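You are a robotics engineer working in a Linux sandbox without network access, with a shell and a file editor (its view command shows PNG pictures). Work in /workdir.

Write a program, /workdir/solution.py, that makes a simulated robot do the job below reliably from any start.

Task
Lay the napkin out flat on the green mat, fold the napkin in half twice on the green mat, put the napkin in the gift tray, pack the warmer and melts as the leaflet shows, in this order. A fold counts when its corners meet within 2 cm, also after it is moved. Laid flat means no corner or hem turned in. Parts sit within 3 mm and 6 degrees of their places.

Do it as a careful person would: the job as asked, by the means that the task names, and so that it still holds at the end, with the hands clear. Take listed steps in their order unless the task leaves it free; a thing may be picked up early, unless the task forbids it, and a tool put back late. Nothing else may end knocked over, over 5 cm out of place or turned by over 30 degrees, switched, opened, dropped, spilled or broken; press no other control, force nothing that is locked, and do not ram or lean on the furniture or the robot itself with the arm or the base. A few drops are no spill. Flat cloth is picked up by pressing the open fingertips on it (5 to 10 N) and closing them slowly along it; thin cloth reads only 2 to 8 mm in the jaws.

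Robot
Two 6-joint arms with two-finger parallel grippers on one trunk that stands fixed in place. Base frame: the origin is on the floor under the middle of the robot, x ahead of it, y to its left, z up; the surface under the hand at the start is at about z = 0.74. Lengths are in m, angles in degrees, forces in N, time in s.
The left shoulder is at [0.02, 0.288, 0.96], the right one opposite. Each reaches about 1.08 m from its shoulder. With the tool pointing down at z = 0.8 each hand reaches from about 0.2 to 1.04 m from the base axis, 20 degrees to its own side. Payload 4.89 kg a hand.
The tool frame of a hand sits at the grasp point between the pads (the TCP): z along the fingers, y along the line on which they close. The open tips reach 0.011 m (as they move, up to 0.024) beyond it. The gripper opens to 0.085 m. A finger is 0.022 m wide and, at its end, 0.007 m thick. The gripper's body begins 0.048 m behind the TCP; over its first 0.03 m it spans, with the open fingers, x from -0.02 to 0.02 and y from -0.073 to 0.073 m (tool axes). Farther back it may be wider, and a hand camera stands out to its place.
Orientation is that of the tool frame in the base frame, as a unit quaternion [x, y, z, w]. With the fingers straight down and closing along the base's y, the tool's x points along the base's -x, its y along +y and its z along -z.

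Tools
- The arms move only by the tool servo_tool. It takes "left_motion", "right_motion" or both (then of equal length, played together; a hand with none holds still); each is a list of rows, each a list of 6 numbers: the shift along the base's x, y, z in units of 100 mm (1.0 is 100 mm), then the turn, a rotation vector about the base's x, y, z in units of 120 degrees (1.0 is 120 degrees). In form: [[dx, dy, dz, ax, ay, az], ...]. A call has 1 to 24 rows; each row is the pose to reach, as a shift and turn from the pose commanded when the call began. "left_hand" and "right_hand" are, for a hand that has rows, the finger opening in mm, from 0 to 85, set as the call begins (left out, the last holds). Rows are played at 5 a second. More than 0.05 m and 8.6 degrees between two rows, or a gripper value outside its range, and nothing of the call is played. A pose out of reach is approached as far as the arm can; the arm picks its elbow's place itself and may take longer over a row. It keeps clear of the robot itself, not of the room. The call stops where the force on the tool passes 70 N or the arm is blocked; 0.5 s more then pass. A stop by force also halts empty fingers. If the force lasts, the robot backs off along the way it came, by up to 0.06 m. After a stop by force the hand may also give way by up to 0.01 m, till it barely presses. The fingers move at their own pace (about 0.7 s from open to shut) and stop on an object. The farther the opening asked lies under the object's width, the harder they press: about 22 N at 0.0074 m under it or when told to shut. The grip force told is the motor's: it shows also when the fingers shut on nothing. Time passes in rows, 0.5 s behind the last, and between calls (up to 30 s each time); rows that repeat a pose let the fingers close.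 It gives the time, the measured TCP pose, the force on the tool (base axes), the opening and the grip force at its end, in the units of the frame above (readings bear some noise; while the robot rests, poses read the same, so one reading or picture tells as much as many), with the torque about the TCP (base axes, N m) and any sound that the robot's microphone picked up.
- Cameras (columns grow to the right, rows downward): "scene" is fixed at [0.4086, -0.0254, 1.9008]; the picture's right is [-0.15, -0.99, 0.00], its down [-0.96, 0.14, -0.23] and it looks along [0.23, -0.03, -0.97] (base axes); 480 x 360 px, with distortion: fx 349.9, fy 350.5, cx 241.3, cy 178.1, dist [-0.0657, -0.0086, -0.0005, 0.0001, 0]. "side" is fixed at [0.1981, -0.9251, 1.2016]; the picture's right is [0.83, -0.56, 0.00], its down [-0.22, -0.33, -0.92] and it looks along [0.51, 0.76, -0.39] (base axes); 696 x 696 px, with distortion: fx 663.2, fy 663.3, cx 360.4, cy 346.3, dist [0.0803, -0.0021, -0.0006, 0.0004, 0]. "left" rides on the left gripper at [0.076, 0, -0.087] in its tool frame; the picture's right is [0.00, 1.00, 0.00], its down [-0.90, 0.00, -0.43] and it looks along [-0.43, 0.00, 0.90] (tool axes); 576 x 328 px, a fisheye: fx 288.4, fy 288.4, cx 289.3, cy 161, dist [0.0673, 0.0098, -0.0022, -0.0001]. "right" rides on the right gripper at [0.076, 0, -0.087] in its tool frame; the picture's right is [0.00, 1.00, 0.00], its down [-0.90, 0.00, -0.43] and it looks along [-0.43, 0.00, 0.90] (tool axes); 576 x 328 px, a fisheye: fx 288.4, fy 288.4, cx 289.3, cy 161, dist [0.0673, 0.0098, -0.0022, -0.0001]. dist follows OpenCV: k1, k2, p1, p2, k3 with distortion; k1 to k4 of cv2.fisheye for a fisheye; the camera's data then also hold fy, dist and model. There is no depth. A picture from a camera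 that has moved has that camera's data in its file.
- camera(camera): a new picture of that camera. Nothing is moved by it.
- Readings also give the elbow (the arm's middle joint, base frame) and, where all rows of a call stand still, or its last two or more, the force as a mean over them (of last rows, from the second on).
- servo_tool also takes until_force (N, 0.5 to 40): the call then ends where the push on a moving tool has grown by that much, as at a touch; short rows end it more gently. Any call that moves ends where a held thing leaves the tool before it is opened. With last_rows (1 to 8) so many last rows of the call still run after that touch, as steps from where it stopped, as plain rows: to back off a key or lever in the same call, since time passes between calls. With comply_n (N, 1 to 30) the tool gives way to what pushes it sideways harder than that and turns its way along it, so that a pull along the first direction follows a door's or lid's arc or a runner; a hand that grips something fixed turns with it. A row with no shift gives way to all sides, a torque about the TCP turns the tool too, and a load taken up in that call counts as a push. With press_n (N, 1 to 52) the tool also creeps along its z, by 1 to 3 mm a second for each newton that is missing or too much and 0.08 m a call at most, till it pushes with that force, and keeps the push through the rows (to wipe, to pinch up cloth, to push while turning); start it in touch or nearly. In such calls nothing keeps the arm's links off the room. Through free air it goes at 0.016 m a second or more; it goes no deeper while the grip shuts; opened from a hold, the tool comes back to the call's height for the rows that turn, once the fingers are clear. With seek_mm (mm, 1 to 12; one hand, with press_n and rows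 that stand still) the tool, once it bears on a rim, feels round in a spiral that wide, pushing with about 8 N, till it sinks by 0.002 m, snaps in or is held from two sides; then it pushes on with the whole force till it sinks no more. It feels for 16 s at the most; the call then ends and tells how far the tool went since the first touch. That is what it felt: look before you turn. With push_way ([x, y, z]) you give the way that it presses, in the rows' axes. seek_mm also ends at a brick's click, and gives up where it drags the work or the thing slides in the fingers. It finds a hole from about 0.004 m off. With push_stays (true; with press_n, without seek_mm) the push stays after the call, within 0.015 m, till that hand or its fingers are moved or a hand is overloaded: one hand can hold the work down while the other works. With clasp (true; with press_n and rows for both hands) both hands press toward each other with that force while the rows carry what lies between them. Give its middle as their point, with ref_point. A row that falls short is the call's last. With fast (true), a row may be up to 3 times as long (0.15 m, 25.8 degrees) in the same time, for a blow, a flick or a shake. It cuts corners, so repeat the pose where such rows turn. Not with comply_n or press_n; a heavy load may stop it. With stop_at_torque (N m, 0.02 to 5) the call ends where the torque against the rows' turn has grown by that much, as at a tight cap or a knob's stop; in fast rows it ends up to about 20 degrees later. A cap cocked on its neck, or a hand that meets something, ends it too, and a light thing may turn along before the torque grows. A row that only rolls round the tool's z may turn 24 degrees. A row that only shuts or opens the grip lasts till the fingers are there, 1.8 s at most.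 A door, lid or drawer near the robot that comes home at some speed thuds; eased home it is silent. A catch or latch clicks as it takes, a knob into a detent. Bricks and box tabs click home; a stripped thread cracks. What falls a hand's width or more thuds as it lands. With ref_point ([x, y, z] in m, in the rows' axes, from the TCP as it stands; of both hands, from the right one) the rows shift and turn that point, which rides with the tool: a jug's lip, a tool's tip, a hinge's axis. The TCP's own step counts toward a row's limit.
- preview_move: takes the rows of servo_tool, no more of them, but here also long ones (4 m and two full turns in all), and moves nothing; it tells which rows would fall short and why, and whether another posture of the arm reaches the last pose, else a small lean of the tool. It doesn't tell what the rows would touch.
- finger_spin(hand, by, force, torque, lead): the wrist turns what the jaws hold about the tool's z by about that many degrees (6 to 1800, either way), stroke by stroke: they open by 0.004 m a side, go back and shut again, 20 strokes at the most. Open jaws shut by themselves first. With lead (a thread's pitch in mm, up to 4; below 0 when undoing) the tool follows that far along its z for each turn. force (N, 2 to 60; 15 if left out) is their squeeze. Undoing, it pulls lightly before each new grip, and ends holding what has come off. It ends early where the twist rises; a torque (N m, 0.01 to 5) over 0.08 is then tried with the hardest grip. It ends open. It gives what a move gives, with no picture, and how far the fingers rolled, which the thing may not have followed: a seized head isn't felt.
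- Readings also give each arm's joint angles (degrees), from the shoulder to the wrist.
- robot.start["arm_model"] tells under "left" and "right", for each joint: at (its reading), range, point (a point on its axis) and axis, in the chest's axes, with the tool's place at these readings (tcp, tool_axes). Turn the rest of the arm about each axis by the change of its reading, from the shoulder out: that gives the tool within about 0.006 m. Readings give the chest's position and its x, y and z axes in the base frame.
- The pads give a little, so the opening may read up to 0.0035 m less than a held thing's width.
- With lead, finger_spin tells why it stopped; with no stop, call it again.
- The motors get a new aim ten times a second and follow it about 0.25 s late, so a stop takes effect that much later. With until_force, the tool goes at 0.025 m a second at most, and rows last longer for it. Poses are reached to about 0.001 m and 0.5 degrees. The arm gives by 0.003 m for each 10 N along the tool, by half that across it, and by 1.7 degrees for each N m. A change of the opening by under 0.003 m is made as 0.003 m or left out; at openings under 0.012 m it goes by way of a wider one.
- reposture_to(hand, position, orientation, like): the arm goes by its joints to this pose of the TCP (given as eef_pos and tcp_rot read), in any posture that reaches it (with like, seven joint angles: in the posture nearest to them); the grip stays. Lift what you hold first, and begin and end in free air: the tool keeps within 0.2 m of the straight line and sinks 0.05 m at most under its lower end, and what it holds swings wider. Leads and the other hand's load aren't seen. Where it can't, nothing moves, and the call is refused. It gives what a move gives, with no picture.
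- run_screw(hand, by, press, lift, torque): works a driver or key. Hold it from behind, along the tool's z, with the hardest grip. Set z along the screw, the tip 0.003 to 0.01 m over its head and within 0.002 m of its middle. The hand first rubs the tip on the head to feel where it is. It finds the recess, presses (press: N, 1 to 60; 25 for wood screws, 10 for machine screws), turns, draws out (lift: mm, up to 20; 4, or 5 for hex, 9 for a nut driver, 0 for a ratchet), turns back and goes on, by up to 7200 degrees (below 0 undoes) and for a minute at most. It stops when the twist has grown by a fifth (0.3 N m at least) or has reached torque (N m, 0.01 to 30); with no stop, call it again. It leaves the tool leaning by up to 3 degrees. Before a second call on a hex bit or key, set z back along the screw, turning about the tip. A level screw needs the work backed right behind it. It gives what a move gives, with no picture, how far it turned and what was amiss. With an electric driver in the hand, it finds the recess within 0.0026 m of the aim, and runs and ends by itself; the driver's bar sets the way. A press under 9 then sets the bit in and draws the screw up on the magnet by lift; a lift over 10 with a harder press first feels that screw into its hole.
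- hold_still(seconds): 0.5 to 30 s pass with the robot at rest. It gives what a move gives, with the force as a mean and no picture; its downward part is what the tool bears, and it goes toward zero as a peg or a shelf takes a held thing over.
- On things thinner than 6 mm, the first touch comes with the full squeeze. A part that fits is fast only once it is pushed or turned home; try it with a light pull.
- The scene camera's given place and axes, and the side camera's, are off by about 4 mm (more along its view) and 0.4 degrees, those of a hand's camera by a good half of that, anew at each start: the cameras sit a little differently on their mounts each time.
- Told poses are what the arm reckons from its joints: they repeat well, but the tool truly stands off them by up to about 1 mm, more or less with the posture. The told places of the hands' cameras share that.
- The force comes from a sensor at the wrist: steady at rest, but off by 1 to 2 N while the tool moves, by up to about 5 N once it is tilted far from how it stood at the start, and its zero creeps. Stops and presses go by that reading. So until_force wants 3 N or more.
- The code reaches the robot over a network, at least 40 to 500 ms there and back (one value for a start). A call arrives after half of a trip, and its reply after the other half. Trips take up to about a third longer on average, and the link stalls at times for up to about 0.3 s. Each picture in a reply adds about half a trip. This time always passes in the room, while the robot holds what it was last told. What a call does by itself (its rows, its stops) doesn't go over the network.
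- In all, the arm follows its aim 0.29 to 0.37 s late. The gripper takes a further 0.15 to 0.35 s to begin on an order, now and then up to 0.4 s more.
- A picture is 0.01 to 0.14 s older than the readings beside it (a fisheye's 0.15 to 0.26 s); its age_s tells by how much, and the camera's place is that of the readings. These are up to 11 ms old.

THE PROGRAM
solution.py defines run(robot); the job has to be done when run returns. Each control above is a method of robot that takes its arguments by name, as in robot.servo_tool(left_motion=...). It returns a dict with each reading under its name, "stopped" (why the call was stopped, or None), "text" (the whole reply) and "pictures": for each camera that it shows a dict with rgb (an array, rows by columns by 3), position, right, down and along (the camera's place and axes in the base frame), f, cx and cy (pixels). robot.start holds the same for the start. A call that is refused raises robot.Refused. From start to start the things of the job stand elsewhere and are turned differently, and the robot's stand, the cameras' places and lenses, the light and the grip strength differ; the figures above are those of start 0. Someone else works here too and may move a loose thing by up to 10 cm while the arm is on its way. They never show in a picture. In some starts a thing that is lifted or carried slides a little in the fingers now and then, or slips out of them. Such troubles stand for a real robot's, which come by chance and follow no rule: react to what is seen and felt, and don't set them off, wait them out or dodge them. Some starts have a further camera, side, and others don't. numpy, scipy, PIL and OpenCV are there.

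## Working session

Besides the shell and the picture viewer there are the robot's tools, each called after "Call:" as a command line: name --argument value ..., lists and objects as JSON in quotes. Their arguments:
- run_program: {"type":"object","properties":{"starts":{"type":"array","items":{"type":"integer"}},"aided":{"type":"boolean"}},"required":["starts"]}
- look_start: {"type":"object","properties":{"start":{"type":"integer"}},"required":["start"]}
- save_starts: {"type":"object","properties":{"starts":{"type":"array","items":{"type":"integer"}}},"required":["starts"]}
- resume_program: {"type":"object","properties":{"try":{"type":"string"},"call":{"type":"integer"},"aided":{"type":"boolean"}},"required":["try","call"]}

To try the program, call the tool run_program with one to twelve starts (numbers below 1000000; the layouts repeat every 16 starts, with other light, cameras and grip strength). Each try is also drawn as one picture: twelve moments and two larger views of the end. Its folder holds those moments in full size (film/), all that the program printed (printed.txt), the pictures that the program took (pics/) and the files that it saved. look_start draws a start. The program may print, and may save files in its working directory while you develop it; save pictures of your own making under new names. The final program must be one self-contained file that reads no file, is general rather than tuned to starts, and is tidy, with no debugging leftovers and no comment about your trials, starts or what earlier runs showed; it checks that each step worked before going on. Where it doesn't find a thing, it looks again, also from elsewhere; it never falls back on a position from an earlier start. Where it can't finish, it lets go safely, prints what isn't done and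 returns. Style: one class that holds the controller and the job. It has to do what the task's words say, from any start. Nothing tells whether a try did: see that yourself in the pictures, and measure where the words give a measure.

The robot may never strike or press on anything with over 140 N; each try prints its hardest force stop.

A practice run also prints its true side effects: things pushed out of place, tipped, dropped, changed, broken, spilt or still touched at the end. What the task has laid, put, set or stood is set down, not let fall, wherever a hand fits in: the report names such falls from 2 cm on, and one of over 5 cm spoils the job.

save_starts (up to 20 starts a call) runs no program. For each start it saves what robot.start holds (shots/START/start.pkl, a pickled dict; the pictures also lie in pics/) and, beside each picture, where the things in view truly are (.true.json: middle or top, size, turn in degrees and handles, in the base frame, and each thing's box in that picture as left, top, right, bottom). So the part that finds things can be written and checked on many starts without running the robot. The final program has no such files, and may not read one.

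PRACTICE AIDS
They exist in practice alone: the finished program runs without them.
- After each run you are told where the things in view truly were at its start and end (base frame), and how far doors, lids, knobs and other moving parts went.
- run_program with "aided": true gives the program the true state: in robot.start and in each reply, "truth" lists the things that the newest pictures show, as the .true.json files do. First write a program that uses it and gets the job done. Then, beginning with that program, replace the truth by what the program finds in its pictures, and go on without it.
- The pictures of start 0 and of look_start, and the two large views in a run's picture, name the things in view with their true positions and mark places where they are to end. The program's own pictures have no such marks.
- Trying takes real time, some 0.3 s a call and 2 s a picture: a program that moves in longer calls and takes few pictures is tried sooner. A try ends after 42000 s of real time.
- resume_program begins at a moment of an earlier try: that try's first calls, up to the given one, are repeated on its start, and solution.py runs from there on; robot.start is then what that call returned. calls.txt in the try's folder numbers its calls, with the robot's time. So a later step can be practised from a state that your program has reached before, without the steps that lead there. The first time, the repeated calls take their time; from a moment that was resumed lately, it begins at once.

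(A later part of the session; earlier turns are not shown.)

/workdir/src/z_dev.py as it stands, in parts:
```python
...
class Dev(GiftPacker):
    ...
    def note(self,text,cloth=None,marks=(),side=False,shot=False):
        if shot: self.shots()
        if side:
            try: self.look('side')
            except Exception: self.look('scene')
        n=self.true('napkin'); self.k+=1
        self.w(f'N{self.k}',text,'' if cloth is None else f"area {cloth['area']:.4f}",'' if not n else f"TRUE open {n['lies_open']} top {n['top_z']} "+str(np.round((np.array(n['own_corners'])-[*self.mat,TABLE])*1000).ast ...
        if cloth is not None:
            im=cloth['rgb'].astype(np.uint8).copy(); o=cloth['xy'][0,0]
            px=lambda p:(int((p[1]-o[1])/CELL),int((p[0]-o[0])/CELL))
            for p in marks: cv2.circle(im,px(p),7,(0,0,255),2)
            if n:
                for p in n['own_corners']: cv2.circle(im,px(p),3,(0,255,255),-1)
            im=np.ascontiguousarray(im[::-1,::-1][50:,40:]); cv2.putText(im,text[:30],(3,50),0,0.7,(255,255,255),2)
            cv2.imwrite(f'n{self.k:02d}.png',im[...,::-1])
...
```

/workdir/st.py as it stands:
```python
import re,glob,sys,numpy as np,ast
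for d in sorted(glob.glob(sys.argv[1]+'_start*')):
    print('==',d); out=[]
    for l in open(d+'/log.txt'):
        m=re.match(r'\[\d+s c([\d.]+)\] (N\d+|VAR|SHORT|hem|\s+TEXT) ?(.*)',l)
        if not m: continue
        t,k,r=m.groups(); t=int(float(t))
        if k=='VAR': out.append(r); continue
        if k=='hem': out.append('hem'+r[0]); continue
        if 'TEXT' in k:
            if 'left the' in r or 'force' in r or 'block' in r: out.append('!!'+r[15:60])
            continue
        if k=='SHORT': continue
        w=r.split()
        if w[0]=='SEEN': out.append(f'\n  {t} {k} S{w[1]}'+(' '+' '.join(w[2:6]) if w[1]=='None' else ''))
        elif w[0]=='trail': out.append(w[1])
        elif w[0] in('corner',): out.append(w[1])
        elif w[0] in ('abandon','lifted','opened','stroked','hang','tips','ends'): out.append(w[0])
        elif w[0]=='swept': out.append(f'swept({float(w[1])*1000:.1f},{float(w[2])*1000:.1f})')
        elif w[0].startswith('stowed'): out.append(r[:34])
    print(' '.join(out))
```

```bash
cd /workdir && python3 st.py runs/051 | sed 's/TRUE ope//; s/lifted ends ends opened//; s/(right hand): //g; s/(left hand): //g' | cut -c1-200
```

```text
== runs/051_start100

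  50 N1 SNone 2.5 1.5 5.8 4.1 L=0.315 L=0.388 L=0.405 d=0.284 hang 
  226 N10 SNone 0.4 0.3 0.3 0.2 hem1 hang !!11 the held thing left the tool abandon 
  263 N13 SNone 5.6 5.6 4.6 5.2 L=0.312 L=0.342 L=0.305p L=0.329 L=0.309p L=0.330 abandon 
  492 N27 SNone 6.0 9.7 8.9 1.3 L=0.336 L=0.339
== runs/051_start88

  54 N1 SNone 1.8 0.9 1.1 2.2 L=0.401 d=0.284 hang 
  143 N6 SNone 0.3 0.5 0.3 0.3 hem1 !!3 the held thing left the tool;  abandon 
  194 N8 SNone 3.4 0.9 3.2 5.0 L=0.439 d=0.282 hang 
  300 N13 SNone 1.2 0.2 0.3 2.8 hem1 hang 
  344 N15 S0 tips hang 
  373 N18 S1 ends swept(2.4,2.0)  
  428 N29 S2 ends swept(10.0,6.4) stowed 0.093  n 0.24 top 0 !!15 the force on the tool change 
  533 N39 SNone 1.3 1.5 2.6 4.2
== runs/051_start89

  54 N1 SNone 5.9 16.2 4.3 3.2 L=0.405 d=0.274 hang 
  142 N6 SNone 1.5 0.4 0.2 1.8 hem1 hang 
  180 N8 SNone 0.1 0.4 0.6 1.5 hem1 hang 
  221 N10 S0 tips hang 
  252 N13 S1 ends swept(3.2,3.2)  
  307 N24 S2 ends swept(4.6,6.6) stowed 0.096  n 0.23 top 0 !!15 the force on the tool change 
  409 N34 SNone 5.3 5.7 8.2 6.0 L=0.311 L=0.333 L=0.390p L=0.437
== runs/051_start90

  57 N1 SNone 7.2 5.5 1.9 2.5 L=0.406 d=0.255 hang 
  146 N6 SNone 3.1 1.2 1.8 2.8 L=0.415 d=0.296 hang 
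  232 N11 SNone 0.8 0.2 1.9 1.2 hem1 hang 
  285 N13 SNone 0.2 0.1 0.5 1.6 hem1 !!14 the held thing left the tool abandon 
  323 N15 SNone 3.0 3.5 4.3 5.8 L=0.421 d=0.271 hang 
  412 N20 SNone 0.5 0.6 0.4 2.3 hem1 hang 
  468 N22 S0 tips hang 
  497 N25 S1 ends swept(8.5,2.0) 
== runs/051_start91

  59 N1 SNone 3.9 3.0 1.2 1.7 L=0.372 L=0.401 d=0.302 hang 
  200 N8 S0 tips hang 
  232 N11 S1 ends swept(2.4,8.2)  
  296 N22 S2 ends swept(11.2,7.1) stowed 0.093  n 0.25 top 0 !!15 the force on the tool change 
  406 N32 SNone 5.2 7.1 5.6 4.6 L=0.447 d=0.298 hang 
  506 N37 SNone 1.4 1.3 0.5 0.8 hem1 hang 
  544 N39 SNone 0.5 0.3 1.3 0.3 hem3 !!12 the held thing left the tool abandon
== runs/051_start92

  47 N1 SNone 1.4 8.5 2.5 2.8 L=0.334 L=0.421 abandon 
  141 N7 SNone 0.4 3.3 2.9 1.3 hem3 hang 
  184 N9 S0 tips hang 
  213 N12 SNone 0.4 0.2 0.2 1.0 L=0.385p L=0.422 abandon 
  306 N18 SNone 3.2 4.7 1.6 1.8 L=0.438 abandon 
  356 N22 SNone 0.4 1.7 4.6 1.9 L=0.318 L=0.334 L=0.397p L=0.414 abandon 
  513 N32 SNone 5.6 4.2 8.1 3.3 L=0.432 abandon
== runs/051_start93

  57 N1 SNone 9.6 2.5 5.9 3.7 L=0.417 d=0.271 hang 
  159 N6 SNone 0.6 0.2 0.3 0.2 hem1 hang 
  218 N8 S0 tips hang 
  254 N11 S1 ends swept(11.6,3.7)  
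  311 N22 S2 ends swept(9.9,8.8) stowed 0.098  n 0.25 top 0 !!16 the force on the tool change 
  418 N32 SNone 2.0 2.8 3.4 5.0 L=0.335 L=0.333 !!14 the held thing left the tool; abandon
== runs/051_start94

  56 N1 SNone 4.1 10.7 1.2 1.7 L=0.406 d=0.268 hang 
  155 N6 SNone 0.7 0.3 0.3 1.5 hem1 !!15 the held thing left the tool; abandon 
  193 N8 SNone 3.6 1.6 5.1 4.4 L=0.420 d=0.270 hang 
  289 N13 SNone 0.7 0.5 0.2 2.7 hem1 hang 
  349 N15 S0 tips hang 
  380 N18 S1 ends swept(8.0,8.4)  
  441 N29 S2 ends swept(10.8,4.8) stowed 0.098  n 0.24 top 0 !!15 the force on the tool change 
  547 N39 SNone 4.5 6.0 5.9 4.4
== runs/051_start95

  49 N1 SNone 6.6 2.0 1.3 3.8 L=0.343 L=0.440 d=0.305 hang 
  170 N8 S0 tips hang 
  200 N11 S1 ends swept(8.8,2.3)  
  252 N22 SNone 0.4 0.3 0.3 0.8 L=0.387p L=0.444 d=0.299 hang 
  387 N29 S0 tips hang 
  416 N32 S1 ends swept(2.1,2.3)  
  469 N43 SNone 0.2 0.2 0.2 0.9 L=0.404p L=0.406
== runs/051_start96

  59 N1 SNone 5.3 2.6 6.2 6.8 L=0.368 L=0.437 d=0.277 hang 
  214 N8 SNone 0.7 0.3 0.3 0.3 hem1 hang 
  255 N10 SNone 0.2 0.3 1.3 0.4 hem3 hang 
  317 N12 S0 tips hang 
  353 N15 S1 ends swept(2.3,2.0)  
  419 N26 SNone 0.3 0.1 0.7 0.4 L=0.394p L=0.427 d=0.297 hang 
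  557 N33 SNone 0.3 0.3 1.4 0.1 hem3 !!3 the held thing left the tool;  abandon
== runs/051_start97

  49 N1 SNone 0.9 5.9 2.2 2.3 L=0.338 L=0.419 d=0.297 hang 
  186 N8 SNone 5.1 0.1 2.1 4.9 L=0.444 d=0.296 hang 
  268 N13 SNone 0.7 1.5 0.4 1.5 hem1 hang 
  320 N15 SNone 0.2 0.5 0.8 0.3 hem3 abandon 
  361 N17 SNone 0.3 0.3 0.4 0.4 hem1 hang 
  402 N19 S0 tips hang 
  430 N22 S1 ends swept(3.2,4.0)  
  474 N33 S2 ends swept(10.4,3.2) stowed 0.098  n 0.24 top 0 !!16 the force on the tool change
== runs/051_start99

  46 N1 SNone 3.2 2.1 1.3 2.7 L=0.368 L=0.441 d=0.272 hang 
  188 N8 SNone 1.7 0.3 0.3 0.2 hem1 hang 
  222 N10 S0 tips hang 
  248 N13 S1 ends swept(8.0,2.0)  
  289 N24 SNone 0.8 2.0 0.6 0.2 L=0.299p L=0.350 L=0.296p L=0.338 L=0.400p L=0.445 d=0.294 hang 
  545 N39 SNone 2.0 0.6 0.2 1.8 hem1
```

```bash
cd /workdir && ls && wc -l src/* && cat mk.sh && grep -h "" /dev/null; for d in runs/051_*; do echo "== $d"; grep -n "GATE\|stagger" $d/log.txt | cut -c1-220; done
```

```text
cc.py
crop.py
dr.pkl
dr.py
ds.pkl
ds.py
dv.py
err.json
err2.json
fake.py
fq.py
fq2.py
ft.py
ft2.py
geo.py
gt.py
hm.py
ie.py
ie2.py
ie3.py
ie4.py
ik.py
ik2.py
lefts.py
lg.sh
lib.py
mk.sh
mont.py
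old
p1.py
p2.py
p3.py
p4.py
p5.py
p6.py
p7.py
p8.py
pick.py
pics
pk.py
rc.py
rl.py
runs
sh.py
shots
show.py
sidecrop.py
sides.py
sk.py
solution.py
sq.py
src
st.py
start0
strip.py
sub.py
sw.py
t1.py
t2.py
t3.py
t4.py
t5.py
t6.py
t7.py
t8.py
t9.py
tail_notes.py
tip2.py
tipcrop.py
tips1.py
v
v1.png
   176 src/a2_parts.py
   100 src/a_head.py
   138 src/b_motion.py
   161 src/c_cloth_vision.py
   514 src/d_cloth.py
    95 src/e_parts_vision.py
   272 src/f_pack.py
   100 src/g_job.py
     5 src/run1.py
    35 src/run10.py
    31 src/run11.py
    13 src/run12.py
    34 src/run13.py
    36 src/run14.py
    30 src/run15.py
    15 src/run16.py
     9 src/run17.py
    30 src/run18.py
    19 src/run19.py
    28 src/run2.py
     7 src/run20.py
     6 src/run21.py
    25 src/run22.py
     9 src/run23.py
     6 src/run24.py
    37 src/run25.py
    71 src/run26.py
    59 src/run27.py
    17 src/run28.py
    12 src/run29.py
    13 src/run3.py
     8 src/run30.py
     4 src/run31.py
    11 src/run32.py
    19 src/run4.py
    27 src/run5.py
    26 src/run6.py
    31 src/run7.py
    33 src/run8.py
    34 src/run9.py
    70 src/x_common.py
    58 src/z_dev.py
  2424 total
#!/bin/sh
cd /workdir; python3 - "$1" <<'P'
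import sys,ast,re
r=lambda n: open(f'src/{n}.py').read()
h=r('a_head'); i=h.index('\n\ndef unit'); p=r('a2_parts'); j=p.index('\n\ndef circle')
s=h[:i]+p[:j]+h[i:].rstrip('\n')+'\n'+p[j:]+''.join(r(n) for n in ('b_motion','c_cloth_vision','d_cloth','e_parts_vision','f_pack','g_job'))
if sys.argv[1]!='final': s+=r('z_dev')+r('x_common')+r(sys.argv[1])
else:
    s=''.join(l for l in s.splitlines(True) if not re.match(r'\s*self\.(note|w|report|describe)\(|\s*self\.fits =',l) and not l.rstrip().endswith('#D'))
    s=re.sub(r'\n*(    # -{20,})',r'\n\n\1',s); s=re.sub(r'\n{3,}(    \S)',r'\n\n\1',s); s=s.rstrip('\n')+'\n'
ast.parse(s); open('solution.py','w').write(s)
P
== runs/051_start100
36:[166s c50.4] GATE flat 11.77 f1 18.47 f2 3.44
131:[2250s c226.2] GATE flat 1.18 f1 13.66 f2 11.12
156:[2666s c263.0] GATE flat inf f1 8.84 f2 11.38
271:[5005s c492.2] GATE flat inf f1 7.34 f2 11.60
== runs/051_start88
36:[176s c54.5] GATE flat 11.30 f1 17.37 f2 2.84
82:[1332s c143.7] GATE flat 1.13 f1 13.25 f2 10.74
113:[1854s c194.4] GATE flat 14.06 f1 8.09 f2 9.19
168:[3305s c300.8] GATE flat 5.47 f1 11.63 f2 11.87
193:[3783s c344.8] GATE flat 0.58 f1 13.63 f2 11.26
211:[4130s c373.9] GATE flat 9.42 f1 0.75 f2 11.93
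261:[4701s c423.4] GATE flat 9.57 f1 14.98 f2 0.88
265:[4714s c428.6] N28 stagger short 21 creases 157 longest 174 at [166.  73.]  TRUE open 0.26 top 0.756 [[180, 63, 12], [171, 67, 1], [168, 78, 4], [168, 69, 10]]
266:[4714s c428.6] GATE mat 1.21
313:[5272s c488.2] N36 stagger short 11 creases 0 longest 174 at [-193. -273.]  TRUE open 0.24 top 0.783 [[-185, -278, 30], [-189, -274, 19], [-197, -273, 22], [-189, -278, 25]]
318:[5281s c491.5] N38 stagger short 21 creases 0 longest 177 at [-193. -273.]  TRUE open 0.24 top 0.783 [[-185, -278, 30], [-189, -274, 19], [-197, -273, 22], [-189, -278, 25]]
319:[5281s c491.5] GATE tray 1.19
340:[5629s c533.3] GATE flat 11.91 f1 13.84 f2 3.62
== runs/051_start89
36:[171s c54.2] GATE flat 12.02 f1 18.13 f2 3.04
82:[1416s c142.7] GATE flat 8.64 f1 11.88 f2 10.94
105:[1769s c180.8] GATE flat 1.53 f1 13.89 f2 11.24
129:[2161s c221.7] GATE flat 0.66 f1 13.63 f2 11.14
150:[2520s c252.6] GATE flat 9.02 f1 0.65 f2 11.74
204:[3013s c302.2] GATE flat 9.26 f1 14.00 f2 0.82
208:[3026s c307.1] N23 stagger short 10 creases 0 longest 177 at [143.  13.]  TRUE open 0.26 top 0.759 [[135, 21, 5], [146, 14, 7], [135, 12, 1], [141, 6, 1]]
209:[3026s c307.1] GATE mat 0.56
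256:[3648s c363.2] N31 stagger short 14 creases 0 longest 182 at [-203. -277.]  TRUE open 0.23 top 0.789 [[-208, -290, 24], [-200, -276, 29], [-196, -288, 19], [-189, -276, 19]]
261:[3662s c368.1] N33 stagger short 16 creases 0 longest 182 at [-203. -280.]  TRUE open 0.23 top 0.789 [[-208, -290, 24], [-200, -276, 29], [-196, -288, 19], [-189, -276, 19]]
262:[3662s c368.1] GATE tray 0.88
284:[4187s c409.5] GATE flat 14.68 f1 9.08 f2 8.29
== runs/051_start90
36:[186s c57.3] GATE flat 11.31 f1 16.91 f2 2.86
82:[1436s c146.4] GATE flat 16.04 f1 25.40 f2 12.74
127:[2510s c232.2] GATE flat 3.49 f1 13.51 f2 10.94
158:[3034s c285.7] GATE flat 1.18 f1 13.85 f2 11.22
181:[3413s c323.4] GATE flat inf f1 9.92 f2 9.72
226:[4613s c412.9] GATE flat 4.73 f1 12.64 f2 11.03
258:[5099s c468.9] GATE flat 0.55 f1 13.90 f2 11.25
277:[5315s c497.8] GATE flat 9.11 f1 0.54 f2 11.83
327:[5697s c546.2] GATE flat 9.40 f1 14.72 f2 0.65
== runs/051_start91
36:[186s c59.8] GATE flat 13.19 f1 11.42 f2 5.24
103:[1819s c200.3] GATE flat 0.75 f1 13.40 f2 11.19
123:[2115s c232.7] GATE flat 9.03 f1 0.98 f2 11.83
179:[2866s c290.7] GATE flat 9.31 f1 14.74 f2 1.17
183:[2879s c296.0] N21 stagger short 16 creases 0 longest 176 at [178.  49.]  TRUE open 0.26 top 0.76 [[177, 53, 1], [190, 35, 12], [184, 31, 15], [152, 29, 1]]
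184:[2879s c296.0] GATE mat 0.87
232:[3525s c360.0] N29 stagger short 24 creases 0 longest 182 at [-200. -278.]  TRUE open 0.25 top 0.783 [[-204, -278, 24], [-188, -273, 37], [-190, -278, 27], [-193, -268, 19]]
237:[3537s c363.6] N31 stagger short 22 creases 0 longest 182 at [-200. -279.]  TRUE open 0.25 top 0.783 [[-204, -278, 24], [-188, -273, 37], [-190, -278, 27], [-193, -268, 19]]
238:[3537s c363.6] GATE tray 1.21
259:[4051s c406.7] GATE flat 14.09 f1 8.14 f2 6.45
307:[5191s c506.3] GATE flat 3.95 f1 13.18 f2 10.68
331:[5512s c544.5] GATE flat 1.52 f1 13.79 f2 11.17
== runs/051_start92
36:[153s c47.9] GATE flat 11.68 f1 14.90 f2 5.95
83:[1306s c141.1] GATE flat 11.34 f1 17.95 f2 12.48
116:[1770s c184.2] GATE flat 0.89 f1 13.76 f2 11.14
137:[2079s c213.6] GATE flat 9.26 f1 1.01 f2 11.74
186:[3092s c306.8] GATE flat 8.85 f1 18.27 f2 14.75
215:[3616s c356.9] GATE flat 13.06 f1 20.68 f2 14.83
296:[5268s c513.1] GATE flat 16.89 f1 26.57 f2 14.53
== runs/051_start93
36:[182s c57.7] GATE flat 11.48 f1 15.40 f2 3.08
88:[1546s c159.5] GATE flat 1.40 f1 13.85 f2 11.22
119:[2131s c218.6] GATE flat 0.58 f1 13.65 f2 11.34
141:[2544s c254.7] GATE flat 8.95 f1 0.59 f2 11.94
192:[3084s c306.2] GATE flat 8.97 f1 14.04 f2 0.63
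196:[3100s c311.7] N21 stagger short 6 creases 0 longest 172 at [157.   9.]  TRUE open 0.26 top 0.754 [[155, 6, 3], [157, 13, 4], [160, 9, 11], [154, 8, 12]]
197:[3100s c311.7] GATE mat 0.34
244:[3879s c375.0] N29 stagger short 25 creases 0 longest 180 at [-186. -253.]  TRUE open 0.25 top 0.778 [[-192, -263, 21], [-194, -262, 22], [-185, -259, 28], [-188, -274, 28]]
249:[3891s c378.6] N31 stagger short 28 creases 0 longest 184 at [-194. -254.]  TRUE open 0.25 top 0.778 [[-192, -263, 21], [-194, -262, 22], [-185, -259, 28], [-188, -274, 28]]
250:[3891s c378.6] GATE tray 1.56
272:[4267s c418.2] GATE flat 13.61 f1 10.09 f2 6.32
== runs/051_start94
36:[178s c56.6] GATE flat 13.21 f1 20.91 f2 5.26
86:[1497s c155.5] GATE flat 3.94 f1 12.76 f2 11.25
109:[1762s c193.8] GATE flat inf f1 9.72 f2 7.64
157:[3035s c289.2] GATE flat 5.20 f1 12.18 f2 11.21
191:[3643s c349.3] GATE flat 0.65 f1 13.75 f2 11.14
210:[3984s c380.3] GATE flat 9.02 f1 0.46 f2 11.83
265:[4579s c436.5] GATE flat 9.23 f1 14.44 f2 0.48
269:[4600s c441.8] N28 stagger short 9 creases 0 longest 173 at [148.  18.]  TRUE open 0.25 top 0.757 [[155, 11, 7], [146, 18, 1], [151, 23, 3], [151, 21, 8]]
270:[4600s c441.8] GATE mat 0.5
316:[5203s c504.4] N36 stagger short 34 creases 0 longest 184 at [-187. -242.]  TRUE open 0.24 top 0.779 [[-183, -269, 28], [-177, -249, 35], [-187, -252, 22], [-185, -254, 26]]
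321:[5212s c507.9] N38 stagger short 32 creases 0 longest 186 at [-185. -257.]  TRUE open 0.24 top 0.779 [[-183, -269, 28], [-177, -249, 35], [-187, -252, 22], [-185, -254, 26]]
322:[5212s c507.9] GATE tray 1.78
344:[5539s c547.0] GATE flat 14.22 f1 8.35 f2 6.55
== runs/051_start95
36:[162s c49.0] GATE flat 13.89 f1 21.82 f2 6.12
99:[1704s c170.3] GATE flat 0.91 f1 13.27 f2 10.93
118:[2015s c200.1] GATE flat 9.11 f1 0.74 f2 11.64
172:[2599s c247.4] GATE flat 9.16 f1 14.17 f2 0.60
176:[2615s c252.1] N21 stagger short 0 creases 796 longest 173 at [134.  42.]  TRUE open 0.26 top 0.765 [[139, 44, 2], [36, -11, 4], [136, 45, 2], [128, 48, 1]]
177:[2615s c252.1] GATE mat 6.12
247:[4221s c387.0] GATE flat 0.49 f1 13.66 f2 11.14
267:[4490s c416.6] GATE flat 9.11 f1 0.69 f2 11.64
322:[4987s c465.2] GATE flat 9.04 f1 14.15 f2 0.69
326:[5000s c469.9] N42 stagger short 7 creases 612 longest 173 at [136.  52.]  TRUE open 0.26 top 0.764 [[142, 48, 7], [127, 53, 6], [137, 56, 1], [19, -102, 13]]
327:[5000s c469.9] GATE mat 4.71
== runs/051_start96
36:[186s c59.9] GATE flat 12.54 f1 15.31 f2 4.42
109:[2165s c214.7] GATE flat 2.03 f1 13.39 f2 10.84
133:[2638s c255.9] GATE flat 1.67 f1 13.68 f2 11.21
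167:[3194s c317.6] GATE flat 0.66 f1 13.65 f2 11.23
187:[3533s c353.4] GATE flat 9.11 f1 0.48 f2 11.73
240:[4324s c414.3] GATE flat 9.15 f1 13.30 f2 0.85
244:[4338s c419.8] N25 stagger short 27 creases 0 longest 181 at [178.  45.]  TRUE open 0.27 top 0.758 [[165, 45, 2], [168, 44, 10], [181, 49, 7], [159, 50, 3]]
245:[4338s c419.8] GATE mat 1.5
314:[5550s c557.9] GATE flat 1.99 f1 13.75 f2 11.14
== runs/051_start97
36:[162s c49.3] GATE flat 12.45 f1 15.23 f2 4.67
110:[1991s c186.9] GATE flat inf f1 23.68 f2 18.26
159:[2955s c268.2] GATE flat 2.40 f1 13.01 f2 10.54
191:[3563s c320.1] GATE flat inf f1 14.00 f2 11.34
221:[4058s c361.9] GATE flat 1.19 f1 13.25 f2 11.50
248:[4418s c402.1] GATE flat 0.71 f1 13.77 f2 11.37
268:[4732s c430.2] GATE flat 9.52 f1 0.91 f2 11.67
319:[5090s c470.0] GATE flat 9.47 f1 14.99 f2 1.15
323:[5103s c474.4] N32 stagger short 24 creases 0 longest 187 at [153.  42.]  TRUE open 0.27 top 0.76 [[135, 41, 1], [125, 44, 3], [156, 45, 13], [137, 47, 15]]
324:[5103s c474.4] GATE mat 1.34
371:[5557s c525.9] N40 stagger short 39 creases 0 longest 185 at [-186. -246.]  TRUE open 0.24 top 0.785 [[-188, -252, 26], [-198, -287, 21], [-178, -254, 35], [-195, -282, 33]]
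376:[5564s c528.7] N42 stagger short 45 creases 48 longest 186 at [-186. -254.]  TRUE open 0.24 top 0.785 [[-188, -252, 26], [-198, -287, 21], [-178, -254, 35], [-195, -282, 33]]
377:[5564s c528.7] GATE tray 2.48
== runs/051_start99
36:[151s c46.5] GATE flat 12.87 f1 15.95 f2 4.83
116:[1949s c188.6] GATE flat 3.09 f1 13.35 f2 11.18
137:[2300s c222.3] GATE flat 0.57 f1 13.88 f2 11.38
157:[2581s c248.7] GATE flat 9.34 f1 0.72 f2 11.84
206:[2927s c285.5] GATE flat 9.91 f1 14.01 f2 1.33
210:[2940s c289.8] N23 stagger short 6 creases 575 longest 187 at [134.  62.]  TRUE open 0.27 top 0.771 [[42, -159, 10], [134, 56, 1], [134, 64, 5], [137, 50, 12]]
211:[2940s c289.8] GATE mat 4.42
349:[5611s c545.3] GATE flat 2.77 f1 13.39 f2 10.87
```

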